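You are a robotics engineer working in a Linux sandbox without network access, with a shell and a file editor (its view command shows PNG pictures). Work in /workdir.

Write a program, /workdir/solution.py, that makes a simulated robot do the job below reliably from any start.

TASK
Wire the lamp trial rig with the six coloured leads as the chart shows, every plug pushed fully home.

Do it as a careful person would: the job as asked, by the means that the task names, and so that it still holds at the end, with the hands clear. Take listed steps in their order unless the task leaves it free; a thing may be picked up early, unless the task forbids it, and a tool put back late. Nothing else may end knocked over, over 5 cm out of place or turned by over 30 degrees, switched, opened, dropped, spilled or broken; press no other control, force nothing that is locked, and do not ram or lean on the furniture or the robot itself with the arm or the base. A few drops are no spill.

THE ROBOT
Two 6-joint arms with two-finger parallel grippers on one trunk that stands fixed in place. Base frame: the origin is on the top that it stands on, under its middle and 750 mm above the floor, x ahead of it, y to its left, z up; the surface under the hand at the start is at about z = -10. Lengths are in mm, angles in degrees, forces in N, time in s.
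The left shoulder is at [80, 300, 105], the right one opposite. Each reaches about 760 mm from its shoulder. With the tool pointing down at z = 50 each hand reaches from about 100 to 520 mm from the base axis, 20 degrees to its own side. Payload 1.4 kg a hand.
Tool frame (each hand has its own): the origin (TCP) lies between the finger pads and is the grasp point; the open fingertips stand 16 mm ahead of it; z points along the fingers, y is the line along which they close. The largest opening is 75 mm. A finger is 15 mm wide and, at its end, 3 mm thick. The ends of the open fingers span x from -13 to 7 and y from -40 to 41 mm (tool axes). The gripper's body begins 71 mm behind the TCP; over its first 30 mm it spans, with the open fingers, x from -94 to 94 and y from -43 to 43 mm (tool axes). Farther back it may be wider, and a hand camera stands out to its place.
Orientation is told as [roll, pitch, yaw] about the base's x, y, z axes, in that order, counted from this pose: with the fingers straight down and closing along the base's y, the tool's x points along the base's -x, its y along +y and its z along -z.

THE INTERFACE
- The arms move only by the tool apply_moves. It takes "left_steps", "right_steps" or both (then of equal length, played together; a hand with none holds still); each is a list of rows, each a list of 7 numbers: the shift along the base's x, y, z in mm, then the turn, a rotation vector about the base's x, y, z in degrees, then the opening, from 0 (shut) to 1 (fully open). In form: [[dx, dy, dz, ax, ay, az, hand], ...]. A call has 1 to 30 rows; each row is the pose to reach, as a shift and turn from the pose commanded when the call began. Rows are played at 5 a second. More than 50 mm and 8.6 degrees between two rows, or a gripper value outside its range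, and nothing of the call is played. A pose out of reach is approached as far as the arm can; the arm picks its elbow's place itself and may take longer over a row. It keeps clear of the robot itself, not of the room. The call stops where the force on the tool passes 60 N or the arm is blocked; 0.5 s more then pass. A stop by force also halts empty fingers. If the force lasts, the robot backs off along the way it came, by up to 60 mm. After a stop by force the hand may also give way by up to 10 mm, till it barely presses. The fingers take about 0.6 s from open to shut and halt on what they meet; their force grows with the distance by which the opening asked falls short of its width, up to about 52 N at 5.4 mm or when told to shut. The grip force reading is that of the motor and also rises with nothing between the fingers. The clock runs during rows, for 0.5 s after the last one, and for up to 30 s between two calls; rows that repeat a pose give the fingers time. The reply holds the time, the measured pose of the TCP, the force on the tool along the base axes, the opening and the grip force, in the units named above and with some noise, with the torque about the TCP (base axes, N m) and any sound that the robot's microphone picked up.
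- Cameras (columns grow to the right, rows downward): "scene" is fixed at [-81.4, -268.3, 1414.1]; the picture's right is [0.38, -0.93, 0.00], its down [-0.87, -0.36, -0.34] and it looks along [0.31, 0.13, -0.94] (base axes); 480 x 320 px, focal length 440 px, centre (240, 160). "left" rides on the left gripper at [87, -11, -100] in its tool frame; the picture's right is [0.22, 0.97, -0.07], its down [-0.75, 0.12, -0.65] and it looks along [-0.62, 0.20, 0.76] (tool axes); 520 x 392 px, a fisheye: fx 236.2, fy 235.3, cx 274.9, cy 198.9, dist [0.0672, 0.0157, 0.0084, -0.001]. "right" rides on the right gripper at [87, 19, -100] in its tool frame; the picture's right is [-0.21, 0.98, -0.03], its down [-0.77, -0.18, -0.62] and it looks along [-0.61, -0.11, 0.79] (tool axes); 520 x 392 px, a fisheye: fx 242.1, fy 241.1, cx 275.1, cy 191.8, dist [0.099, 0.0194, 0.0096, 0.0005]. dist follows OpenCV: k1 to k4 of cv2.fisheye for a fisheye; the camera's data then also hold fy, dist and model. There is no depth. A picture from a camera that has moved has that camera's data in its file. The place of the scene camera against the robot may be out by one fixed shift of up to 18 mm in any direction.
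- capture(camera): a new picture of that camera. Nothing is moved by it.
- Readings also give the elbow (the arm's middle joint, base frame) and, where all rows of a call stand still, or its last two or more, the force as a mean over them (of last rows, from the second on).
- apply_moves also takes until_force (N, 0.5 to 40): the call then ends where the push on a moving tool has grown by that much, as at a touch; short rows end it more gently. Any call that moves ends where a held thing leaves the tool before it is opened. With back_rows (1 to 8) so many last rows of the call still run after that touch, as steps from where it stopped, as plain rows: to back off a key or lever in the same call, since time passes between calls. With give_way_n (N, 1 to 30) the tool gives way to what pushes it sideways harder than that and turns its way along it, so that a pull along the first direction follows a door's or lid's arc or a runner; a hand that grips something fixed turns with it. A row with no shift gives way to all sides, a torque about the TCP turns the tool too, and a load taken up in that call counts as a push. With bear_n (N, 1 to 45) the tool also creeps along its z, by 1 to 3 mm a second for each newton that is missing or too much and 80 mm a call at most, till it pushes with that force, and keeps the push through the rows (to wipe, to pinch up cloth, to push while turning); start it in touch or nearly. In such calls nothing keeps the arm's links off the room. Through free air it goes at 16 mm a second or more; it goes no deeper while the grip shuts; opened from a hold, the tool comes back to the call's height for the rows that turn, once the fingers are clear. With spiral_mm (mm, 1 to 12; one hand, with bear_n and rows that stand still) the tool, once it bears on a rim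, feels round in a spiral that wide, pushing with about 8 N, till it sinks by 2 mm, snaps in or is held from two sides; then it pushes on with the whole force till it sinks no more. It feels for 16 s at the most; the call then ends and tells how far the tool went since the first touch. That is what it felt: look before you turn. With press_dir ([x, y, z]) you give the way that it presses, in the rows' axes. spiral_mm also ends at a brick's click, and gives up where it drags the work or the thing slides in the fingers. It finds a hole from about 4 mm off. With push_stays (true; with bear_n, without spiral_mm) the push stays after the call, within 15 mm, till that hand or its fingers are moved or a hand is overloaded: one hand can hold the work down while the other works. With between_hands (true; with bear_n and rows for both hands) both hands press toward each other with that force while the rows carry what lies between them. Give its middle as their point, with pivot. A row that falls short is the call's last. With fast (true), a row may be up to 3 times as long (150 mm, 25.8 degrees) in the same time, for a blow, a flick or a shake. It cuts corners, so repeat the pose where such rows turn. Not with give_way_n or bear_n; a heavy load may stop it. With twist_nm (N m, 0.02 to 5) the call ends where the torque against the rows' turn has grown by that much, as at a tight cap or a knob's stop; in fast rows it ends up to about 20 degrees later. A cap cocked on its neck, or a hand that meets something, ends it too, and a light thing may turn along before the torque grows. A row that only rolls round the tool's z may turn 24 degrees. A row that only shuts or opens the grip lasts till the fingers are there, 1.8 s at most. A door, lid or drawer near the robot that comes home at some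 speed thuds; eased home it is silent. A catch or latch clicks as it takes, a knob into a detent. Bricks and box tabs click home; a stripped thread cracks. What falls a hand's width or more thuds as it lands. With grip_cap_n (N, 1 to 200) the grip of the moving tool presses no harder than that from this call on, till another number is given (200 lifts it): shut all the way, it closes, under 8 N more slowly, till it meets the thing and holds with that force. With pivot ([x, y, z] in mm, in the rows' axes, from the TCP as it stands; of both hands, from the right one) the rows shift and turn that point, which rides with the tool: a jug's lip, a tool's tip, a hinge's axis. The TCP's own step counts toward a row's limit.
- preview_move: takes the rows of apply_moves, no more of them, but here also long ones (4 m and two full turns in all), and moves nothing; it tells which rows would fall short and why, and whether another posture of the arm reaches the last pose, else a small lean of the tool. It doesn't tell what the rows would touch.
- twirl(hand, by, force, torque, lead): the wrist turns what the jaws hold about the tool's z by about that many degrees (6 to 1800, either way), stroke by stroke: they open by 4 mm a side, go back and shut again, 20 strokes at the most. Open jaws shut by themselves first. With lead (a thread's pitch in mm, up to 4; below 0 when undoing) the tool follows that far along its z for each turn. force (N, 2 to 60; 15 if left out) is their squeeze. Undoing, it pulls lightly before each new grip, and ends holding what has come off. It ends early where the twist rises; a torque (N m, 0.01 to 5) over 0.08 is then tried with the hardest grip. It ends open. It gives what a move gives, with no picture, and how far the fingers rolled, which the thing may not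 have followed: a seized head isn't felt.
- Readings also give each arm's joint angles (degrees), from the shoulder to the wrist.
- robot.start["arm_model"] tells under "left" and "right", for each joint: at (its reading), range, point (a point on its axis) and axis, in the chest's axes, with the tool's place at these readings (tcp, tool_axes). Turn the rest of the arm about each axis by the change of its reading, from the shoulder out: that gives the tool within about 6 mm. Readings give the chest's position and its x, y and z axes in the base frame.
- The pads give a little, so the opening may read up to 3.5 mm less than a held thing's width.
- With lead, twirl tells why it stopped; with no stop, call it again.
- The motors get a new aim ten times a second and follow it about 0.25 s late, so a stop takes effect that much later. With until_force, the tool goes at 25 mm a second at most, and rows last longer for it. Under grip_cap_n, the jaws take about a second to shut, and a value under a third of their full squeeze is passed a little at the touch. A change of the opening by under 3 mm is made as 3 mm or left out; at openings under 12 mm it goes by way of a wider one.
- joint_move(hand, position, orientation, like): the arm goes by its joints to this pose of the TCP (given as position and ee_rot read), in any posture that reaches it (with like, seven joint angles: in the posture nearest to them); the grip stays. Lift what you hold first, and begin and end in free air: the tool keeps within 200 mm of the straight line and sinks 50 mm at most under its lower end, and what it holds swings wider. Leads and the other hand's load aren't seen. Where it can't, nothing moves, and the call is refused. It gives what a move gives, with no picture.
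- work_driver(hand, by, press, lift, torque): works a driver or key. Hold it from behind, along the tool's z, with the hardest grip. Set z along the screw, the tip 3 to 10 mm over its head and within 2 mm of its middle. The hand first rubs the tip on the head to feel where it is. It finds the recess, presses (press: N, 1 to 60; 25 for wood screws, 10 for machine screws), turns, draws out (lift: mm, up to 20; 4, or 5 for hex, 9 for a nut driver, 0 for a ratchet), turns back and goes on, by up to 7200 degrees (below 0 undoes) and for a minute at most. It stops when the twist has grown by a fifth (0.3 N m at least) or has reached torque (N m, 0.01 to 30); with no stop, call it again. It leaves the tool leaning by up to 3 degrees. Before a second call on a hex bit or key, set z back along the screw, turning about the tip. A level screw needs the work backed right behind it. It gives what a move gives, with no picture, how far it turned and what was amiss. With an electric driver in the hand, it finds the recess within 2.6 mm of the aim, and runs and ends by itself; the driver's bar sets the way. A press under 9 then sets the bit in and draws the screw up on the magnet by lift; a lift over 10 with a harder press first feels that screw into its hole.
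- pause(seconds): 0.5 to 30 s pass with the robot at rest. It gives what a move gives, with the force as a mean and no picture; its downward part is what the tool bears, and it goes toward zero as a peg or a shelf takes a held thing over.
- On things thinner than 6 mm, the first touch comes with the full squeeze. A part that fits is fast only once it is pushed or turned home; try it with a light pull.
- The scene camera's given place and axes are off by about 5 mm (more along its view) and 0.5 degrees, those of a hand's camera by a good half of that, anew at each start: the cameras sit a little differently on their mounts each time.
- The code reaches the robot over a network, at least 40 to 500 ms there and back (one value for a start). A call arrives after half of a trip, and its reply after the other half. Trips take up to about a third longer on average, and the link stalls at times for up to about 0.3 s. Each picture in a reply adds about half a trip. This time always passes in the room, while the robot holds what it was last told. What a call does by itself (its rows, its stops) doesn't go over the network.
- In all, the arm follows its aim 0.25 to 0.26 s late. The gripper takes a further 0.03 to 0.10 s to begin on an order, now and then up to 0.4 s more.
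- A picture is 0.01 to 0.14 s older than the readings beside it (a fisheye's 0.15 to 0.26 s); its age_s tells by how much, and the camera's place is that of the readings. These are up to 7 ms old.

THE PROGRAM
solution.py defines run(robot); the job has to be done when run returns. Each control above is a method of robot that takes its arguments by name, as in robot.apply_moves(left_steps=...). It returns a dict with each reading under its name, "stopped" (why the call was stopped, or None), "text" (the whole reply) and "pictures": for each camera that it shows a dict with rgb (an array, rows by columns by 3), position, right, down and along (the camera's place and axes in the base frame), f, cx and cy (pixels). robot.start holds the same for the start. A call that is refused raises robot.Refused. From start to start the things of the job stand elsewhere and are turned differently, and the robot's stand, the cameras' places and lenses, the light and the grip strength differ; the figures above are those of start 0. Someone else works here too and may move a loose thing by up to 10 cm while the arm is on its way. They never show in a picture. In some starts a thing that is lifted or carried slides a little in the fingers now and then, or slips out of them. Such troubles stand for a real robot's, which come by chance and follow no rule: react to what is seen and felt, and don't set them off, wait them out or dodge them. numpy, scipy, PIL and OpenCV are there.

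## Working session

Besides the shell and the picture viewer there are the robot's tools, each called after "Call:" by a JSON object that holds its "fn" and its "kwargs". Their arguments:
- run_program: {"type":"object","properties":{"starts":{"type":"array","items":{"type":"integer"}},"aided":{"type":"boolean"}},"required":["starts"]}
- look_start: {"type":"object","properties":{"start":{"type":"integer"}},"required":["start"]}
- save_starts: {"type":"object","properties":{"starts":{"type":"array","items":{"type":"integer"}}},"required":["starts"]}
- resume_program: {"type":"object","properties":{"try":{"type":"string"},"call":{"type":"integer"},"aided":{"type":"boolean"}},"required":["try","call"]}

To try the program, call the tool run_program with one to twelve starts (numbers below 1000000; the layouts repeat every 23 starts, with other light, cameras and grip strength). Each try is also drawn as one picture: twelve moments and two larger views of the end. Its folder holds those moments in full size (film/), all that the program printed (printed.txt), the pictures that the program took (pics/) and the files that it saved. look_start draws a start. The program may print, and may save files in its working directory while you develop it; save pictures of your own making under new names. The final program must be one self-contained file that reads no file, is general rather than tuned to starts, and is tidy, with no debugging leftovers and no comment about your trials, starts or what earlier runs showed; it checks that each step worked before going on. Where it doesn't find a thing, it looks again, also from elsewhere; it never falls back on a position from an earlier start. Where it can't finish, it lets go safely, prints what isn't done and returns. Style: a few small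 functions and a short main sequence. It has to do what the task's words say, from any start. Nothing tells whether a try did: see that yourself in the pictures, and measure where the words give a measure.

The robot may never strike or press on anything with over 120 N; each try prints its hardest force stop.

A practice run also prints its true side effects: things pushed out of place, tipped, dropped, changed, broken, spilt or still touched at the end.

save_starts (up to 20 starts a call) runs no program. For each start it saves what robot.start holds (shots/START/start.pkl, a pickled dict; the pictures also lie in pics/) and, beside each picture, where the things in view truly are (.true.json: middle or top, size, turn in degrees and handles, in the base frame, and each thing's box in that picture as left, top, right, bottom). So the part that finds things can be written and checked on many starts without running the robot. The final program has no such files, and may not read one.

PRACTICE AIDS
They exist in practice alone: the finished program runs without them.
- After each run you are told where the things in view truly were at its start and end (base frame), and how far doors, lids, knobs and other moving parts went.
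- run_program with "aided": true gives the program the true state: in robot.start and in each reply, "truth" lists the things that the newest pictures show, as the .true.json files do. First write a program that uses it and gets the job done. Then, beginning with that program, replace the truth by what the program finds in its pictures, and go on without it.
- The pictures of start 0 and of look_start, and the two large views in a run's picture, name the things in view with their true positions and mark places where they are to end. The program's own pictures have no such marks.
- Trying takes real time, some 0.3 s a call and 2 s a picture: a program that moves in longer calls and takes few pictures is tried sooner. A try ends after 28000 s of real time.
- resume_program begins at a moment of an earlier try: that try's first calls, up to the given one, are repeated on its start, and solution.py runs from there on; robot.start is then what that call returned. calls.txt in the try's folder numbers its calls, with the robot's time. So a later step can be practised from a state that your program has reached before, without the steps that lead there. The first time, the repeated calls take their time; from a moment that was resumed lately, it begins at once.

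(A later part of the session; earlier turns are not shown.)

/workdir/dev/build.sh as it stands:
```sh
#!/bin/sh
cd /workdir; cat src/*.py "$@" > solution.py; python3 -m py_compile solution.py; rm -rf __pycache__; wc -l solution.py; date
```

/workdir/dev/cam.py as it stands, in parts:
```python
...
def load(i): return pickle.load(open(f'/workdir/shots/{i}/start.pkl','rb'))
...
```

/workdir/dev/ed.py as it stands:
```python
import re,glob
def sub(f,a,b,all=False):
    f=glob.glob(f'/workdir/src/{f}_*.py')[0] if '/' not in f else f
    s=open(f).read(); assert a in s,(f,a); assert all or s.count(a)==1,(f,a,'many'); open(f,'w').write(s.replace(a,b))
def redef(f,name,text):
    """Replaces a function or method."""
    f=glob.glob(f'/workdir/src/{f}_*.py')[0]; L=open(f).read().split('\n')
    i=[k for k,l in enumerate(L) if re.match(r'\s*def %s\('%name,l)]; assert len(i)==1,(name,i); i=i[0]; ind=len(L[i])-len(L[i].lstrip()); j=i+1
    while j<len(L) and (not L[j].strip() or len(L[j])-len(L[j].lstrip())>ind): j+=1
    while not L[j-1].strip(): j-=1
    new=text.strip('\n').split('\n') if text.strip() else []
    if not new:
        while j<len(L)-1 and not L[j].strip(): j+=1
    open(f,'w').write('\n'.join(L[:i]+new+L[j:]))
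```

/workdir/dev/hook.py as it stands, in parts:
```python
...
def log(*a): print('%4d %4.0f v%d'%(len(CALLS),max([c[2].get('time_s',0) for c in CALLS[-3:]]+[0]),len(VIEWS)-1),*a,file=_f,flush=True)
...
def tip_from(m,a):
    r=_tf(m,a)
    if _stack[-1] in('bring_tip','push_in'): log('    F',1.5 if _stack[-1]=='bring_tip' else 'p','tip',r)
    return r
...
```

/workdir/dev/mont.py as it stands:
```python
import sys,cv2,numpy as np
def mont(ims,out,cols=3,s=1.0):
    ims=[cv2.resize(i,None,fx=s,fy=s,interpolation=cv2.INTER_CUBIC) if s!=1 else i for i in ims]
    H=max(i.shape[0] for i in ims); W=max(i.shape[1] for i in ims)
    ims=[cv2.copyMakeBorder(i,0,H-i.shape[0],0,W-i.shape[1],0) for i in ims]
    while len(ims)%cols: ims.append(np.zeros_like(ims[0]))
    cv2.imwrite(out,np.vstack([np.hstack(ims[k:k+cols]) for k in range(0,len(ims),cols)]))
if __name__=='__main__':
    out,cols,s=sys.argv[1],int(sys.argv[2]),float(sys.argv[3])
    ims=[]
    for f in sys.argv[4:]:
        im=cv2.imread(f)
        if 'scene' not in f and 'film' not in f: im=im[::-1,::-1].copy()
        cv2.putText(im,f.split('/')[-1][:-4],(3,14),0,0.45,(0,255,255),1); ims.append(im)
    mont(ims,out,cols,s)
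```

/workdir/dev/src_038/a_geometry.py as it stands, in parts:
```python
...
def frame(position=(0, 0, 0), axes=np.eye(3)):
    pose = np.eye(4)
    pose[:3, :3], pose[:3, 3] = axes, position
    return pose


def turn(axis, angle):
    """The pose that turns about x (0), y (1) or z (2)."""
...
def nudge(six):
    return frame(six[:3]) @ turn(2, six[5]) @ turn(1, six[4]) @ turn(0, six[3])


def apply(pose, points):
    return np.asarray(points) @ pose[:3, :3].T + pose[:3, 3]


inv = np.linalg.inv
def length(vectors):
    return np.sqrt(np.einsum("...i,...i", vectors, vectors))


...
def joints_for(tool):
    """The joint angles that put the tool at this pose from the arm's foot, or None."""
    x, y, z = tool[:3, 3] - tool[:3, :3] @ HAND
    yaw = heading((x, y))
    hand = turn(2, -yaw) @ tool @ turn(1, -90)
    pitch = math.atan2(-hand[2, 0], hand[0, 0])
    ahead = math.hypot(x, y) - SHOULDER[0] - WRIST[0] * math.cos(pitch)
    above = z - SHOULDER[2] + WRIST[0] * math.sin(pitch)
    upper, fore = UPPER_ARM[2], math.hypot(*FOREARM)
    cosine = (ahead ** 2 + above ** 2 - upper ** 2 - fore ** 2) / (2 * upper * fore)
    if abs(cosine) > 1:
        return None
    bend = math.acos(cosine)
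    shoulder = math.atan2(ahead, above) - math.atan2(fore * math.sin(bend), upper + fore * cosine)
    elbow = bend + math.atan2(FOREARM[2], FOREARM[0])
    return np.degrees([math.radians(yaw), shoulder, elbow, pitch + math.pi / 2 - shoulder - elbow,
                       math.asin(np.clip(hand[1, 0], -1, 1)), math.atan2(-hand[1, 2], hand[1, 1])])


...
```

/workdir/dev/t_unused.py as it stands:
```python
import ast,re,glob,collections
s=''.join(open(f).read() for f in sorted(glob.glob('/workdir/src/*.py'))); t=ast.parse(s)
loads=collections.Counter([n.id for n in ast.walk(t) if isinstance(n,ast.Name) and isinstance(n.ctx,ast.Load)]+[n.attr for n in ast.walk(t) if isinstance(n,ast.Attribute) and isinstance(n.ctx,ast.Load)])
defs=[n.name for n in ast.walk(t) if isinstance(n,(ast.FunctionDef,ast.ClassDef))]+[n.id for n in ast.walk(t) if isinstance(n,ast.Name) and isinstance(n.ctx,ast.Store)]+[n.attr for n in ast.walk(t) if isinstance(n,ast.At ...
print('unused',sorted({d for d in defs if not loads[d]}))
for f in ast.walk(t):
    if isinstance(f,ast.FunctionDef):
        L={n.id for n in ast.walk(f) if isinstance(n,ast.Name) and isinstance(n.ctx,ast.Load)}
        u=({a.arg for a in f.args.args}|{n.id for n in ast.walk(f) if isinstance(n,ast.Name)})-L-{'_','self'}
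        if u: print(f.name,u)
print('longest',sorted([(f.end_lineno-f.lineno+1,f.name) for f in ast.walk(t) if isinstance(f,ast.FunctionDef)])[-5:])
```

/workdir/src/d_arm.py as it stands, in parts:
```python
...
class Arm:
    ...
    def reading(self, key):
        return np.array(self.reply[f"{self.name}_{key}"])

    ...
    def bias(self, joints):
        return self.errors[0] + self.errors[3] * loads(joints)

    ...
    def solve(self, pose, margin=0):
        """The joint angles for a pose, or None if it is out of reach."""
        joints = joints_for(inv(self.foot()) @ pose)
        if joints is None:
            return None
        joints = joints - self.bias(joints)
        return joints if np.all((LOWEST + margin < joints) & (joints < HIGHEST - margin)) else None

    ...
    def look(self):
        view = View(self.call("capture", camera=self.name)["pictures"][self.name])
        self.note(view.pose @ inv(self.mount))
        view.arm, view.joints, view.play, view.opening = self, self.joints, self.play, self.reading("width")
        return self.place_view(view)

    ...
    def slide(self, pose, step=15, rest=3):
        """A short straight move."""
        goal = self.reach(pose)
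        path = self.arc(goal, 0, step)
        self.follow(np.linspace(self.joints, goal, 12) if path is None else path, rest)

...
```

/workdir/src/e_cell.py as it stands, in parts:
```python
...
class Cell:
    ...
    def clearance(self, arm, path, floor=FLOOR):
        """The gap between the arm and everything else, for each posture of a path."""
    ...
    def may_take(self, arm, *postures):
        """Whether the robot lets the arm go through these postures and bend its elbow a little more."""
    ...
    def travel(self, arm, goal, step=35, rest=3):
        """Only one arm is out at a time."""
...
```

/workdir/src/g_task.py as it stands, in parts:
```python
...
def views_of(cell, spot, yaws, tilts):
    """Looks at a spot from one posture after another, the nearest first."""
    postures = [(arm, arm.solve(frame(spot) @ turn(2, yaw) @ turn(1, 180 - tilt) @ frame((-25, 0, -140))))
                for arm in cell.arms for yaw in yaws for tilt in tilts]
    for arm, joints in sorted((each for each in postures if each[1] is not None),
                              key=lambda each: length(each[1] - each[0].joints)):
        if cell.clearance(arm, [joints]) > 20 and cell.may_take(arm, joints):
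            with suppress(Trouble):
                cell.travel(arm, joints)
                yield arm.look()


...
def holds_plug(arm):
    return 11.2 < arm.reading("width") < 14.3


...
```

Call:
{"fn": "run_program", "kwargs": {"starts": [2308,2313,2314,2316]}}

```text
start 2308: the program ran to its end; ended at 2013 s after 1758 calls; force stops 0; side effects: none; picture: runs/039_start2308/film.png
truly, at the start (base frame, mm): brown rig lead middle [325.0, 4.0, 2.0]; brown lead plug middle [323.0, 142.0, 5.0], turned -152.0 degrees; brown lead plug middle [303.0, -138.0, 5.0], turned -7.0 degrees; black rig lead middle [173.0, 15.0, 2.0]; black lead plug middle [174.0, 163.0, 5.0], turned 17.0 degrees; black lead plug middle [125.0, -129.0, 5.0], turned 143.0 degrees; purple rig lead middle [234.0, 49.0, 2.0]; purple lead plug middle [234.0, 188.0, 5.0], turned 0.0 degrees; purple lead plug middle [237.0, -89.0, 5.0], turned 18.0 degrees; red rig lead middle [231.0, -518.0, 3.0]; red lead plug middle [308.0, -705.0, 5.0], turned -148.0 degrees; yellow rig lead middle [306.0, -400.0, 2.0]; yellow lead plug middle [315.0, -254.0, 5.0], turned -36.0 degrees; yellow lead plug middle [355.0, -545.0, 5.0], turned -156.0 degrees; white rig lead middle [227.0, -477.0, 3.0]; white lead plug middle [198.0, -276.0, 5.0], turned 3.0 degrees
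truly, at the end (base frame, mm): brown rig lead middle [313.0, 132.0, 31.0]; brown lead plug middle [389.0, 89.0, 41.0], turned -72.0 degrees; black rig lead middle [140.0, -83.0, 2.0]; black lead plug middle [124.0, -236.0, 5.0], turned 2.0 degrees; purple rig lead middle [317.0, -99.0, 37.0]; purple lead plug middle [390.0, -28.0, 40.0], turned -89.0 degrees; purple lead plug middle [390.0, -150.0, 41.0], turned -73.0 degrees; red rig lead middle [315.0, -341.0, 18.0]; red lead plug middle [391.0, -195.0, 40.0], turned -88.0 degrees; red lead plug middle [393.0, -477.0, 40.0], turned -101.0 degrees; yellow rig lead middle [318.0, -319.0, 25.0]; yellow lead plug middle [391.0, -234.0, 40.0], turned -86.0 degrees; yellow lead plug middle [393.0, -385.0, 40.0], turned -90.0 degrees; white rig lead middle [320.0, -422.0, 28.0]; white lead plug middle [391.0, -273.0, 40.0], turned -89.0 degrees; white lead plug middle [394.0, -569.0, 40.0], turned -95.0 degrees
spotted [ 405. -191.   35.] 0
recognised 0.2 [ 364. -343.   39.] -3
spotted [ 412. -191.   35.] 0
recognised 7.8 [ 413. -195.   41.] 0
yellow lead: the yellow plug was not gripped
yellow lead: the yellow plug was not gripped
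brown lead: the plug slipped in the fingers
brown lead: the brown plug was not gripped
brown lead: the plug slipped in the fingers
purple lead: the purple plug was not gripped
purple lead: the purple plug was not gripped
purple lead: the purple plug was not gripped
red lead: the red plug was not gripped
red lead: the red plug was not gripped
black lead: the black plug was not gripped
black lead: the black plug was not gripped
black lead: the black plug was not gripped
black lead: the black plug was not gripped
black lead: the black plug was not gripped
black lead: the black plug was not gripped
black lead: the black plug was not gripped
black lead: the black plug was not gripped
black lead: the black plug was not gripped
black lead: the black plug was not gripped
black lead: the black plug was not gripped
black lead: the black plug was not gripped
black lead: the black plug was not gripped
CRASH TypeError("unsupported operand type(s) for -: 'NoneType' and 'float'")

start 2313: the program ran to its end; ended at 1210 s after 748 calls; force stops 0; side effects: none; picture: runs/039_start2313/film.png
truly, at the start (base frame, mm): brown rig lead middle [303.0, 13.0, -5.0]; brown lead plug middle [287.0, 150.0, -2.0], turned -151.0 degrees; brown lead plug middle [268.0, -127.0, -2.0], turned -17.0 degrees; black rig lead middle [66.0, -37.0, -6.0]; black lead plug middle [87.0, 115.0, -2.0], turned 151.0 degrees; black lead plug middle [95.0, -185.0, -2.0], turned 19.0 degrees; purple rig lead middle [201.0, 75.0, -6.0]; purple lead plug middle [216.0, 216.0, -2.0], turned -22.0 degrees; purple lead plug middle [174.0, -63.0, -2.0], turned -33.0 degrees; red rig lead middle [184.0, -328.0, -6.0]; red lead plug middle [212.0, -124.0, -2.0], turned -8.0 degrees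; red lead plug middle [153.0, -531.0, -2.0], turned 171.0 degrees; yellow rig lead middle [241.0, -437.0, -4.0]; yellow lead plug middle [311.0, -320.0, -2.0], turned 126.0 degrees; yellow lead plug middle [266.0, -567.0, -2.0], turned 4.0 degrees; white rig lead middle [223.0, -416.0, -6.0]
truly, at the end (base frame, mm): brown rig lead middle [328.0, 124.0, 25.0]; brown lead plug middle [409.0, 166.0, 34.0], turned -101.0 degrees; brown lead plug middle [402.0, 76.0, 34.0], turned 84.0 degrees; black rig lead middle [318.0, -43.0, 22.0]; black lead plug middle [399.0, 36.0, 33.0], turned 32.0 degrees; black lead plug middle [388.0, -122.0, 34.0], turned 84.0 degrees; purple rig lead middle [315.0, -98.0, 21.0]; purple lead plug middle [394.0, -41.0, 34.0], turned -89.0 degrees; purple lead plug middle [385.0, -162.0, 34.0], turned -95.0 degrees; red rig lead middle [290.0, -342.0, 16.0]; red lead plug middle [381.0, -208.0, 34.0], turned -91.0 degrees; red lead plug middle [361.0, -489.0, 34.0], turned -95.0 degrees; yellow rig lead middle [300.0, -329.0, 18.0]; yellow lead plug middle [378.0, -248.0, 33.0], turned 82.0 degrees; yellow lead plug middle [369.0, -397.0, 34.0], turned -97.0 degrees; white rig lead middle [291.0, -428.0, 19.0]
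spotted [ 394. -206.   35.] -4
recognised 0.2 [ 355. -333.   43.] 1
spotted [ 386. -210.   35.] -5
recognised 7.8 [ 396. -211.   37.] -5
All twelve plugs are home.

start 2314: the program ran to its end; ended at 956 s after 711 calls; force stops 0; side effects: none; picture: runs/039_start2314/film.png
truly, at the start (base frame, mm): brown rig lead middle [354.0, 181.0, -7.0]; brown lead plug middle [276.0, 256.0, -3.0], turned -89.0 degrees; brown lead plug middle [342.0, 49.0, -3.0], turned -31.0 degrees; black rig lead middle [250.0, 67.0, -7.0]; black lead plug middle [162.0, 196.0, -3.0], turned 39.0 degrees; black lead plug middle [338.0, -62.0, -3.0], turned -157.0 degrees; purple rig lead middle [271.0, 134.0, -7.0]; purple lead plug middle [228.0, 274.0, -3.0], turned -169.0 degrees; purple lead plug middle [329.0, 1.0, -3.0], turned 30.0 degrees; red rig lead middle [183.0, -325.0, -6.0]; red lead plug middle [256.0, -147.0, -3.0], turned 154.0 degrees; red lead plug middle [199.0, -517.0, -3.0], turned 166.0 degrees; yellow rig lead middle [374.0, -306.0, -7.0]; yellow lead plug middle [315.0, -178.0, -3.0], turned -139.0 degrees; yellow lead plug middle [326.0, -439.0, -3.0], turned -47.0 degrees; white rig lead middle [216.0, -209.0, -7.0]
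truly, at the end (base frame, mm): brown rig lead middle [328.0, 184.0, 19.0]; brown lead plug middle [402.0, 240.0, 33.0], turned 88.0 degrees; brown lead plug middle [403.0, 151.0, 33.0], turned -105.0 degrees; black rig lead middle [328.0, 25.0, 24.0]; black lead plug middle [403.0, 110.0, 33.0], turned -80.0 degrees; black lead plug middle [405.0, -48.0, 33.0], turned 119.0 degrees; purple rig lead middle [330.0, -34.0, 21.0]; purple lead plug middle [404.0, 32.0, 33.0], turned 68.0 degrees; purple lead plug middle [406.0, -88.0, 33.0], turned -90.0 degrees; red rig lead middle [332.0, -279.0, 12.0]; red lead plug middle [407.0, -135.0, 33.0], turned 88.0 degrees; red lead plug middle [411.0, -417.0, 33.0], turned -95.0 degrees; yellow rig lead middle [332.0, -255.0, 18.0]; yellow lead plug middle [407.0, -175.0, 33.0], turned -53.0 degrees; yellow lead plug middle [409.0, -325.0, 33.0], turned -91.0 degrees; white rig lead middle [334.0, -363.0, 20.0]
spotted [ 431. -151.   35.] 0
recognised 0.0 [ 373. -297.   38.] 1
spotted [ 431. -150.   35.] 1
recognised 6.7 [ 419. -132.   35.] 1
All twelve plugs are home.

start 2316: the program ran to its end; ended at 987 s after 635 calls; force stops 0; side effects: none; picture: runs/039_start2316/film.png
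truly, at the start (base frame, mm): brown rig lead middle [327.0, 192.0, 1.0]; brown lead plug middle [268.0, 322.0, 5.0], turned -159.0 degrees; brown lead plug middle [348.0, 50.0, 5.0], turned 2.0 degrees; black rig lead middle [249.0, 111.0, 3.0]; black lead plug middle [163.0, 241.0, 5.0], turned 35.0 degrees; black lead plug middle [330.0, -22.0, 5.0], turned -149.0 degrees; purple rig lead middle [220.0, 140.0, 3.0]; purple lead plug middle [217.0, 276.0, 5.0], turned 17.0 degrees; purple lead plug middle [173.0, 7.0, 5.0], turned 163.0 degrees; red rig lead middle [171.0, -228.0, 1.0]; red lead plug middle [46.0, -73.0, 5.0], turned 53.0 degrees; red lead plug middle [259.0, -412.0, 5.0], turned -152.0 degrees; yellow rig lead middle [285.0, -247.0, 3.0]; yellow lead plug middle [329.0, -108.0, 5.0], turned -32.0 degrees; yellow lead plug middle [341.0, -365.0, 5.0], turned -115.0 degrees; white rig lead middle [296.0, -311.0, 1.0]
truly, at the end (base frame, mm): brown rig lead middle [302.0, 266.0, 30.0]; brown lead plug middle [377.0, 320.0, 40.0], turned -81.0 degrees; brown lead plug middle [383.0, 230.0, 40.0], turned -88.0 degrees; black rig lead middle [317.0, 101.0, 31.0]; black lead plug middle [386.0, 191.0, 41.0], turned -88.0 degrees; black lead plug middle [398.0, 31.0, 40.0], turned -87.0 degrees; purple rig lead middle [323.0, 41.0, 32.0]; purple lead plug middle [392.0, 113.0, 40.0], turned -85.0 degrees; purple lead plug middle [401.0, -9.0, 41.0], turned -84.0 degrees; red rig lead middle [334.0, -201.0, 27.0]; red lead plug middle [404.0, -54.0, 40.0], turned -77.0 degrees; red lead plug middle [425.0, -335.0, 41.0], turned -84.0 degrees; yellow rig lead middle [338.0, -179.0, 24.0]; yellow lead plug middle [407.0, -93.0, 40.0], turned -78.0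 degrees; yellow lead plug middle [419.0, -243.0, 40.0], turned -87.0 degrees; white rig lead middle [346.0, -285.0, 26.0]
spotted [416. -52.  35.] 5
recognised 0.5 [ 371. -182.   45.] 3
spotted [412. -37.  35.] 5
recognised 8.0 [415. -49.  46.] 5
red lead: the plug in COOL IN is not home
red lead: no plug is in COOL IN
All twelve plugs are home.
```

```bash
cd /workdir; grep -A32 Traceback runs/039_start2308/dev.txt | grep -v "\^\|~~" | tail -22 | cut -c1-170; python3 dev/sm.py 039_start2308 | sed 's/read_chart {.*}//; s/ held([^)]*)//2g' | cut -c1-170 | head -50;  python3 dev/sm.py 039_start2316 | grep red | sed 's/read_chart {.*}//' | cut -c1-190
```

```text
  File "solution.py", line 1526, in run
    wire_all(cell)
  File "solution.py", line 1514, in wire_all
    wire(cell, waiting.pop(0))
  File "solution.py", line 1490, in wire
    step(cell, colour, failures)
  File "solution.py", line 1581, in f
    try: r=g(*a,**k)
  File "solution.py", line 1476, in step
    steps = list(itertools.islice(next_steps(cell, colour), max(failures, 1)))
  File "solution.py", line 1469, in next_steps
    yield from itertools.islice((way for end in ends for way in ways_to_plug(cell, *end)), 2)
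  File "solution.py", line 1469, in <genexpr>
    yield from itertools.islice((way for end in ends for way in ways_to_plug(cell, *end)), 2)
  File "solution.py", line 1150, in ways_to_plug
    for grasp in plugging_grasps(cell, socket):
  File "solution.py", line 1081, in plugging_grasps
    grasps = list(filter(works, itertools.starmap(Grasp, itertools.product(arms, grips, leans, [room]))))
  File "solution.py", line 1077, in works
    return all(joints is not None for joints in postures) and cell.may_take(grasp.arm, *postures[:2])
  File "solution.py", line 1549, in _m
    def _m(c,s,*j): r=_mt(c,s,*j); EVENTS.append(('may_take',len(CALLS),len(CALLS),[s.name,s.aim,j[-1]],r)); r or log('refusal'); return r
 plain [1.7 1.8 1.8] [11 16 0] 
166 v51 yel (323,-255|52) 0.99 r(t36) DRIVER 2 h52:.94 w11.5tttpppp IN
190 v55 yel.x6 (328,-481|-71) 0.95 r(t36) WARM IN h61:.94 !yellow plug was not gripped lay
235 v61 yel. (328,-481|-70) 0.98 r(t36) WARM IN h63:.94 !yellow plug was not gripped lay
254 v63 yel. (330,-481|-72) 0.98 r(t40) WARM IN h65:.93 w11.4tttttpppp IN
285 v68 bro (312,-138|-98) 0.99 l(t36) SURGE IN h69:.98 w11.5tt !plug slipped in fingers lay
316 v72 bro.. (314,-151|-100) 0.97 l(t36) SURGE IN h75:.98 !brown plug was not gripped
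346 v75 bro.. (319,-153|-97) 0.98 l(t40) SURGE IN h78:.97 w11.5tt !plug slipped in fingers lay
387 v81 bro.^x9 <OOR>. move(284,106|145) 0.95 l(t-0)F (311,184|47) h84:.93 w11.5 lay
440 v84 bro.. (303,189|72) 0.92 l(t36) SUPPLY OUT h87:.97 w11.5tttpppp IN
478 v90 bro.x4 (258,-17|-87) 0.94 l(t36) SURGE IN h95:.96 w11.4ttpppp IN
524 v98 pur (244,185|87) 0.99 r(t36) DUSK OUT h99:.96 !purple plug was not gripped lay
547 v99 pur.. (248,186|85) 0.98 r(t36) DUSK OUT h102:.96 !purple plug was not gripped lay
579 v102 pur.. (254,189|83) 0.98 r(t40) DUSK OUT h105:.94 !purple plug was not gripped lay
612 v105 pur.. move(259,194|79) 0.98 l(t0) (290,254|81) h108:.99 w11.5 lay
659 v108 pur.. (288,252|78) 0.98 r(t36) DUSK OUT h111:.95 w11.4tttpppp IN
698 v114 pur.. move(161,-156|-123) 0.98 l(t35) (276,-175|-27) h117:.98 w11.4 lay
734 v117 pur. move(243,-199|-70) 0.98 l(t35) (308,-180|-29) h119:.98 w11.4 lay
773 v119 pur. (280,-211|-54) 0.97 r(t36) DRIVER DIM h121:.95 w11.4ttpppp IN
803 v124 red (317,-702|-59) 0.90 r(t36) COOL IN h125:.94 !red plug was not gripped lay
821 v125 red... (319,-703|-59) 0.98 r(t36) COOL IN h128:.94 !red plug was not gripped lay
846 v128 red... (323,-703|-59) 0.98 r(t40) COOL IN h131:.93 w11.5tttppp IN
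880 v134 red.x11 drag(158,-362|105) r(t35)F (275,-351|105) lay
930 v141 red.. move(197,-284|151) 0.99 r(t20)F (334,-206|74) h143:.99 w11.8 lay
955 v143 red. (330,-208|75) 0.99 r(t36) DRIVER 1 h145:.95 w11.5tttpppp IN
985 v148 whi (219,-271|89) 0.90 r(t36) DRIVER 3 h149:.94 w11.5tttpppp IN
1010 v152 whi.. (234,-599|-92) 0.87 r(t36) AMBER IN h155:.91 w11.5ttpppp IN
1042 v158 bla (185,162|95) 0.92 r(t36) SURGE OUT h159:.89 !black plug was not gripped lay
1059 v159 bla.. (183,162|93) 0.90 r(t36) SURGE OUT h162:.88 !black plug was not gripped lay
1084 v162 bla.. (183,164|90) 0.90 r(t40) SURGE OUT h165:.89 !black plug was not gripped lay
1110 v165 bla.. move(184,164|90) 0.90 l(t-0)F (225,161|59) h168:.87 !black plug was not gripped lay
1155 v168 bla.x4 drag(188,90|105) l(t-0)F (179,16|105) lay
1220 v172 bla.x6 (191,88|76) 0.84 r(t36) SURGE OUT h179:.89 !black plug was not gripped lay
1266 v179 bla.. (193,92|74) 0.90 r(t36) SURGE OUT h182:.85 !black plug was not gripped lay
1302 v182 bla.. (196,97|74) 0.78 r(t40) SURGE OUT h185:.87 !black plug was not gripped lay
1338 v185 bla.. move(198,99|73) 0.88 l(t-0)F (245,76|45) h188:.88 !black plug was not gripped lay
1392 v188 bla.x4 drag(192,28|90) l(t-0)F (154,-44|90) lay
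1457 v192 bla.x4 (184,22|60) 0.85 r(t36) SURGE OUT h197:.90 !black plug was not gripped lay
1493 v197 bla.x8 (185,26|62) 0.91 r(t36) SURGE OUT h205:.89 !black plug was not gripped lay
1542 v205 bla.x8 (185,31|63) 0.90 r(t40) SURGE OUT h213:.89 !black plug was not gripped lay
1592 v213 bla.x8 move(189,34|63) 0.92 l(t-0)F (147,62|93) h221:.86 w11.4 lay check_sockets
1673 v224 bla... (146,65|92) 0.84 r(t36) SURGE OUT h227:.88 !black plug was not gripped lay
1703 v227 bla.x5 (148,67|89) 0.90 r(t36) SURGE OUT h232:.89 !black plug was not gripped lay
1736 v232 bla..^^^ <OOR> Traceback (most recent call last): end ['DRIVER IN', 'SURGE OUT'] real 2842
 plain [1.5 1.7 1.8] [ 6 11 0] 
498 v100 red (45,-75|144) 1.00 r(t36) DRIVER 1 h101:.94 w11.6tttpp IN
527 v104 red. (264,-393|-85) 0.99 r(t36) COOL IN h106:.95 w11.6tttttppp| !plug in COOL IN is not home
556 v109 red press_home r(t36) COOL INtttt !no plug is in COOL IN
569 v110 red... (401,-343|-34) 0.92 r(t36) COOL IN h114:.94 w11.6ttttppp|ttttppp IN check_sockets end [] real 1664
```

```bash
cd /workdir && grep -A70 Traceback runs/039_start2308/dev.txt | grep -v "\^\|~~" | tail -14 | cut -c1-170; echo; awk '$1>=1736' runs/039_start2308/dev.txt | head -14 | cut -c1-220; for r in runs/03[1-9]_*; do echo -n "${r##*start}: "; grep " take " $r/dev.txt | awk '{print $5}' | sort -n | uniq -c | awk '{printf "%s×%s ",$2,$1}'; echo; done
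```

```text
    self.travel(arm, arm.parked, rest=0)
  File "solution.py", line 906, in travel
    arm.go_warily(path, rest)
  File "solution.py", line 748, in go_warily
    self.follow(path, rest)
  File "solution.py", line 742, in follow
    self.play_aims(aims + aims[-1:] * rest)
  File "solution.py", line 722, in play_aims
    self.note(self.read_pose())
  File "solution.py", line 651, in note
    self.play = np.clip(self.play + (joints - self.joints) / .15, -1, 1)
TypeError: unsupported operand type(s) for -: 'NoneType' and 'float'

1758 2013 v234 end ['DRIVER IN', 'SURGE OUT'] real 2842

1736 1989 v232 lay  None
1736 1989 v232 let_go  None
1736 1989 v232 == step [black 2]
1740 1991 v233 look_at [[147.7  67.    7.3]] 
1751 2009 v234 look_at [[ 130.7 -239.     7.3]] 
1755    0 v234 R
1756    0 v234 R
1757    0 v234 R
1758 2013 v234 EXTRA {'left hand out of reach, approached as far as the arm can': 'row 1 (row 1: joint 4 at its end (1 is at the shoulder); short by 10.0 mm and 2.0 degrees)'} None
1758 2013 v234 Traceback (most recent call last):
  File "solution.py", line 1634, in run
    try: _resume(_R(robot),*RESUME) if 'RESUME' in globals() else _run(_R(robot))
                                                                  ~~~~^^^^^^^^^^^
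  File "solution.py", line 1526, in run
59: 11.8×12 12.2×3 
60: 12.4×6 12.6×7 12.8×1 
62: 12.1×13 
77: 11.7×12 12.0×5 
112: 12.4×18 12.7×1 
63: 12.4×14 
64: 12.2×1 12.5×18 
65: 11.9×11 12.2×3 
67: 12.5×17 12.9×2 
116: 12.1×2 12.2×12 12.3×18 12.5×1 
93: 12.2×24 12.9×1 
2303: 12.2×2 12.5×11 
2305: 12.1×10 12.5×4 
2319: {'left×1 12.0×15 12.3×2 
2320: 12.2×2 12.4×15 12.6×2 
2319: 12.0×3 12.3×2 12.6×1 
2319: 12.0×3 
2304: 12.5×5 12.9×8 
2306: 11.8×2 12.0×2 12.2×6 12.4×7 
2307: {'left×1 12.6×13 12.8×2 
2312: 12.8×14 
2315: 12.5×3 12.8×12 
2322: 12.0×1 12.1×1 12.2×6 12.3×6 
2300: 11.5×5 11.6×1 11.8×7 11.9×1 
2301: 12.0×11 12.4×9 13.2×1 
2302: 12.2×4 12.6×12 12.9×1 
2309: 11.5×3 11.8×11 
2310: 11.5×12 11.8×1 
2311: 12.5×1 12.8×10 13.1×1 
2317: 12.4×9 12.5×5 
2321: 12.6×10 12.8×4 12.9×1 
2324: 11.8×18 12.2×18 
2342: 11.8×3 12.0×6 12.2×4 12.3×1 
2343: 12.2×2 12.4×6 12.6×8 
2365: 11.8×12 12.2×6 
2308: 11.4×7 11.5×10 11.8×1 
2313: 11.5×1 11.8×12 12.2×2 
2314: 12.5×14 
2316: 11.6×14 
```

```bash
cd /workdir && cat > /tmp/a.py <<'E'
import pickle,glob,numpy as np,collections,sys
sys.path.insert(0,'dev')
exec(open('dev/lib.py').read())
D=pickle.load(open('runs/039_start2308/log.pkl','rb'))
for i,(n,k,r) in list(enumerate(D['calls']))[1740:]:
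    if n in('apply_moves','joint_move'): print(i,n,[a for a in k if 'steps' in a],r['left_position'],r['left_joint angles'],r['stopped'])
    elif n=='preview_move': print(i,r['text'][:110])
for f in sorted(glob.glob('runs/0[23]*/log.pkl')):
    if f<'runs/023': continue
    try: D=pickle.load(open(f,'rb'))
    except Exception as e: continue
    W=collections.Counter(); last={'left':1,'right':1}
    for n,k,r in D['calls']:
        if n=='apply_moves':
            a='left' if 'left_steps' in k else 'right'; o=k[a+'_steps'][-1][6]
            if o==0: W[round(r[a+'_width'],1)]+=1
    med=np.median(list(W.elements()))
    print(f[5:8],f[14:-8],med,' '.join(f'{w}x{n}' for w,n in sorted(W.items()) if abs(w-med)>.5 or '2308' in f))
E
python3 /tmp/a.py
```

```text
1740 left hand would fall short: row 7, 8, 9, 10 (row 7: the arm would meet the other arm; short by 26.0 mm and 3.0
1741 every row is in reach
1742 every row is in reach
1743 apply_moves ['right_steps'] [111.0, 580.7, 143.1] [-80.3, 8.6, 0.0, 90.7, 76.4, 89.4, 1.4] None
1744 apply_moves ['right_steps'] [110.9, 580.7, 143.1] [-80.3, 8.6, 0.0, 90.7, 76.4, 89.4, 1.4] None
1745 every row is in reach
1746 every row is in reach
1747 every row is in reach
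1748 apply_moves ['left_steps'] [116.2, -82.3, 208.0] [80.6, 21.5, 0.0, 59.3, 80.2, 90.0, 9.3] None
1749 apply_moves ['left_steps'] [128.3, -204.3, 144.5] [81.5, 55.1, 0.0, 18.6, 83.2, 85.7, -7.2] None
1751 every row is in reach
1752 every row is in reach
1753 right hand would fall short: row 5, 6, 7, 8, 9, 10, 11 (row 5: the arm would meet the other arm; short by 65.0
1754 left hand would fall short: row 1 (row 1: joint 4 at its end (1 is at the shoulder); short by 8.0 mm and 2.0 d
1755 left hand would fall short: row 1 (row 1: joint 4 at its end (1 is at the shoulder); short by 12.0 mm and 3.0 
1756 left hand would fall short: row 1, 2 (row 1: joint 4 at its end (1 is at the shoulder); short by 25.0 mm and 3
1757 apply_moves ['left_steps'] [122.0, -196.9, 158.7] [82.0, 54.4, 0.0, 16.2, 86.1, 86.3, -4.1] None
023 1 12.0 2.0x2 2.2x6 25.4x4
023 15 12.7 1.6x3 1.7x1 1.8x3 1.9x1
023 22 12.7 0.0x2 1.6x4 1.8x4 2.1x4 11.4x4 13.3x2 13.5x4
023 6 12.6 1.9x4
024 1 11.9 0.0x2 1.9x4 2.0x4 2.3x4 2.5x3 2.6x1
024 12 12.9 
024 20 11.8 0.0x2 1.9x2 2.1x2 12.4x47 12.6x1
024 22 12.7 
025 46 11.8 
025 47 12.0 0.0x8 0.9x2 1.0x2 1.7x4 2.0x4 2.2x10 2.3x2
025 48 12.4 
025 51 12.2 
025 53 12.2 
025 66 12.4 1.8x1 2.0x3
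026 70 12.2 1.5x4 1.9x4 2.3x4 2.7x4
026 89 nan 
027 54 nan 
027 55 12.2 
027 56 12.0 
027 57 12.6 0.0x2 0.3x3 0.7x1 1.4x4 1.7x7 2.0x4 2.4x1 4.8x1 5.1x3
031 59 11.8 
031 60 12.4 2.1x4 13.0x1
031 62 12.1 
031 77 11.7 1.8x3 2.1x1 2.3x4
032 112 12.4 1.9x1 2.2x3
032 63 12.4 1.9x4
032 64 12.5 2.3x4
032 65 11.9 2.2x3 2.4x1
032 67 12.5 
033 116 12.2 2.0x3 2.1x1 3.1x4
033 93 12.2 1.9x20 2.2x8 3.7x4 12.9x6
034 2303 12.5 
034 2305 12.1 
034 2319 12.0 0.0x35 1.7x4 21.0x1
034 2320 12.4 2.0x4 2.2x4
035 2319 12.3 
036 2319 11.8 2.0x3 2.2x5
037 2304 12.5 2.0x4 2.3x4
037 2306 12.2 
037 2307 12.6 
037 2312 12.8 
037 2315 12.8 1.4x1 1.7x3
037 2322 12.2 19.0x2 19.1x1
038 2300 11.8 
038 2301 12.0 1.6x4 2.0x8 12.8x1 13.2x3
038 2302 12.6 
038 2309 11.8 
038 2310 11.5 
038 2311 12.8 
038 2317 12.4 
038 2321 12.6 
038 2324 11.8 1.9x7 2.2x17 12.6x1
038 2342 12.0 
038 2343 12.4 2.0x4
038 2365 11.8 
039 2308 11.4 0.0x2 1.8x4 1.9x7 2.1x1 10.3x1 10.5x3 11.1x3 11.2x69 11.4x75 11.5x59 11.7x2 11.8x5
039 2313 11.8 
039 2314 12.5 2.3x4
039 2316 11.6 0.0x2
numpy/_core/fromnumeric.py:3860: RuntimeWarning: Mean of empty slice.
  return _methods._mean(a, axis=axis, dtype=dtype,
numpy/_core/_methods.py:144: RuntimeWarning: invalid value encountered in scalar divide
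  ret = ret.dtype.type(ret / rcount)
```

```bash
cd /workdir && cat > /tmp/e.py <<'E'
exec(open('dev/ed.py').read())
sub('a','''from the arm's foot, or None."""
    x, y, z''','''from the arm's foot, or stretch the arm toward it."""
    x, y, z''')
sub('a','''    if abs(cosine) > 1:
        return None
    bend = math.acos(cosine)
''','''    bend = math.acos(min(max(cosine, -1), 1))
''')
sub('d','''        if joints is None:
            return None
        joints = joints - self.bias(joints)
''','''        joints = joints - self.bias(joints)
''')
sub('g','11.2 < arm.reading("width") < 14.3','10 < arm.reading("width") < 14.5')
sub('g','''arm.solve(frame(spot) @ turn(2, yaw) @ turn(1, 180 - tilt) @ frame((-25, 0, -140))))''','''arm.solve(frame(spot) @ turn(2, yaw) @ turn(1, 180 - tilt) @ frame((-25, 0, -140)), margin=3))''')
E
grep -q "11.2 <" src/g_task.py && python3 /tmp/e.py; grep -n "def solve" -A8 src/d_arm.py; python3 dev/t_calls.py 039_start2316 546 569 | cut -c1-200
python3 - <<'E'
import pickle,glob,numpy as np
E=np.array([e for f in glob.glob('runs/03[1-9]*/log.pkl') for e in pickle.load(open(f,'rb'))['errors']])
print('elbow zero',E[:,0,2].min().round(1),E[:,0,2].max().round(1),'sag',E[:,3,2].min().round(1),E[:,3,2].max().round(1))
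E
```

```text
99:    def solve(self, pose, margin=0):
100-        """The joint angles for a pose, or None if it is out of reach."""
101-        joints = joints_for(inv(self.foot()) @ pose)
102-        joints = joints - self.bias(joints)
103-        return joints if np.all((LOWEST + margin < joints) & (joints < HIGHEST - margin)) else None
104-
105-    def reach(self, pose):
106-        joints = self.solve(pose, margin=-4)
107-        if joints is None:
547 r 12  [404.5, -334.2, 48.0] [1.6, -34.2, 4.1] w 11.6 g 60.1 f [-3, 0, 1]  
548 r 12  [404.1, -335.6, 47.0] [1.7, -34.0, 4.1] w 11.6 g 59.3 f [-3, 0, 0]  
549 r 12  [404.4, -336.3, 50.8] [1.8, -34.1, 3.9] w 11.6 g 60.0 f [-3, 0, 0]  
550 r 12  [403.9, -335.2, 49.0] [1.8, -34.1, 4.2] w 11.6 g 59.6 f [-2, 0, 0]  
551 r 6 F [405.6, -334.7, 49.7] [0.7, -34.3, 4.0] w 11.6 g 60.3 f [2, -1, -2]  
552 r 8 F [406.1, -336.0, 49.6] [0.6, -34.4, 3.9] w 11.6 g 59.3 f [2, 0, -1]  
553 r 6  [401.8, -334.3, 48.9] [1.1, -36.4, 4.4] w 11.6 g 60.4 f [2, 0, -1]  
554 r 3  [400.4, -333.7, 48.7] [1.4, -36.1, 4.3] w 21.8 g 0.0 f [2, 0, 0]  
555 r 3  [397.6, -331.4, 89.3] [1.3, -36.8, 4.6] w 21.8 g 0.0 f [0, 0, -1]  
559 r 4  [385.9, -332.7, 77.5] [1.5, -34.3, 4.0] w 26.7 g 0.1 f [1, 0, 1]  
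561 r 12  [412.6, -332.7, 47.2] [1.3, -34.4, 4.1] w 26.7 g 0.2 f [-2, -1, 0]  
562 r 12  [412.8, -336.0, 49.2] [1.1, -34.6, 4.2] w 26.7 g 0.1 f [-2, 0, 0]  
563 r 12  [408.0, -337.4, 47.0] [1.2, -34.3, 4.0] w 26.7 g 0.1 f [-2, 0, -1]  
564 r 12  [412.1, -337.1, 49.3] [1.1, -34.3, 4.4] w 26.7 g 0.1 f [-2, -1, -1]  
565 r 3  [414.0, -337.4, 50.1] [1.0, -34.8, 4.3] w 0.0 g 45.7 f [-1, 0, 0]  
566 r 5  [391.9, -335.7, 47.6] [1.7, -34.6, 3.9] w 0.0 g 45.7 f [1, 0, 0]  
567 r 3  [391.8, -335.6, 47.9] [1.7, -34.6, 3.9] w 22.0 g 0.0 f [2, 0, 0]  
568 r 2  [399.8, -332.7, 79.6] [1.4, -35.8, 4.7] w 22.0 g 0.1 f [1, -1, -1]  
elbow zero -1.0 1.2 sag -0.9 0.6
```

```bash
cd /workdir; awk '$1>=550 && $1<=557' runs/039_start2316/dev.txt | cut -c1-160; cat > /tmp/a.py <<'E'
exec(open('dev/lib.py').read())
# how far the tip went back in the call that follows each failed push
out=[]
for f in sorted(glob.glob('runs/03[4-9]*/log.pkl')):
    D=pickle.load(open(f,'rb')); C=D['calls']
    for n,c0,c1,a,r in D['events']:
        if n=='push_in' and not r and c1<len(C) and C[c1][0]=='apply_moves':
            arm,m=a[1],a[2]
            P=lambda r:nudge([*r[arm+'_position'],*r[arm+'_ee_rot']])@turn(1,180)
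            t=lambda r:apply(P(r),(-19,0,27))
            out.append((round((t(C[c1][2])-t(C[c1-1][2]))@m[:3,0],1),round(np.array(C[c1][2][arm+'_ft_force'])@m[:3,0]),f[5:8]+f[14:-8],c1))
out.sort(); print(len(out),[o[0] for o in out[::8]]); print(out[-12:])
E
python3 /tmp/a.py | sed 's/np.float64//g'
```

```text
 550  851 v109     F 1.5 tip [ 1.1 -0.3  1.6]
 551  854 v109     F 1.5 tip [ 0.4  0.3 -0.2]
 551  854 v109     F p tip [ 0.4  0.3 -0.2]
 552  856 v109     F p tip [ 2.1 -0.2  0.8]
 553  858 v109     F p tip [ 2.7 -0.6  0.8]
 553  858 v109 push_in False
 556  862 v109 TROUBLE the plug in COOL IN is not home
 556  862 v109 let_go  None
 556  862 v109 let_go  None
 556  862 v109 == step [red 1]
77 [(-26.9), (-21.4), (-19.1), (-16.0), (-13.9), (-11.7), (-10.3), (-8.6), (-7.1), (-3.1)]
[((-6.8), 6, '0342319', 466), ((-6.6), 2, '0382365', 484), ((-6.5), 2, '0382311', 441), ((-6.3), 1, '0392313', 296), ((-5.3), 1, '0392314', 356), ((-3.9), 1, '0342319', 1540), ((-3.7), 2, '0392316', 553), ((-3.1), 5, '0342319', 476), ((-2.9), 6, '0342319', 486), ((-2.5), 3, '0382324', 140), ((-0.9), -1, '0392316', 610), ((-0.8), 7, '0382324', 1642)]
```

```bash
cd /workdir && cat > /tmp/e.py <<'E'
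exec(open('dev/ed.py').read())
redef('g','draws_out','''
def draws_out(arm, mouth):
    """Draws the hand back, farther if it stays; tells whether the plug came along."""
    for back in (10, 18):
        with suppress(Trouble):
            arm.slide(mouth @ frame(-back * X) @ inv(arm.tip), step=5)
        if tip_from(mouth, arm)[0] < -2:
            return holds_plug(arm)
    return False
''')
redef('g','views_of','''
def views_of(cell, spot, yaws, tilts):
    """Looks at a spot from one posture after another, the nearest first."""
    poses = [frame(spot) @ turn(2, yaw) @ turn(1, 180 - tilt) @ frame((-25, 0, -140)) for yaw in yaws for tilt in tilts]
    postures = [(arm, arm.solve(pose, margin=3)) for arm in cell.arms for pose in poses]
    for arm, joints in sorted((each for each in postures if each[1] is not None),
                              key=lambda each: length(each[1] - each[0].joints)):
        if cell.clearance(arm, [joints]) > 20 and cell.may_take(arm, joints):
            with suppress(Trouble):
                cell.travel(arm, joints)
                yield arm.look()
''')
E
python3 /tmp/e.py; python3 dev/t_unused.py; cat src/*.py | awk 'length>120' | wc -l; dev/build.sh dev/hook.py; for s in 5000 5001 5002 5003 5004 5005 5006 5007 5008 5009 5010 5011; do echo -n "$((s%23)) "; done
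```

```text
unused ['_', '__init__', 'run']
longest [(18, 'push_in'), (19, 'plug_in'), (20, 'see_held'), (20, 'ways_to_drag'), (22, 'spot_rig')]
0
1629 solution.py
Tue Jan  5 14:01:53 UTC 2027
9 10 11 12 13 14 15 16 17 18 19 20 
```

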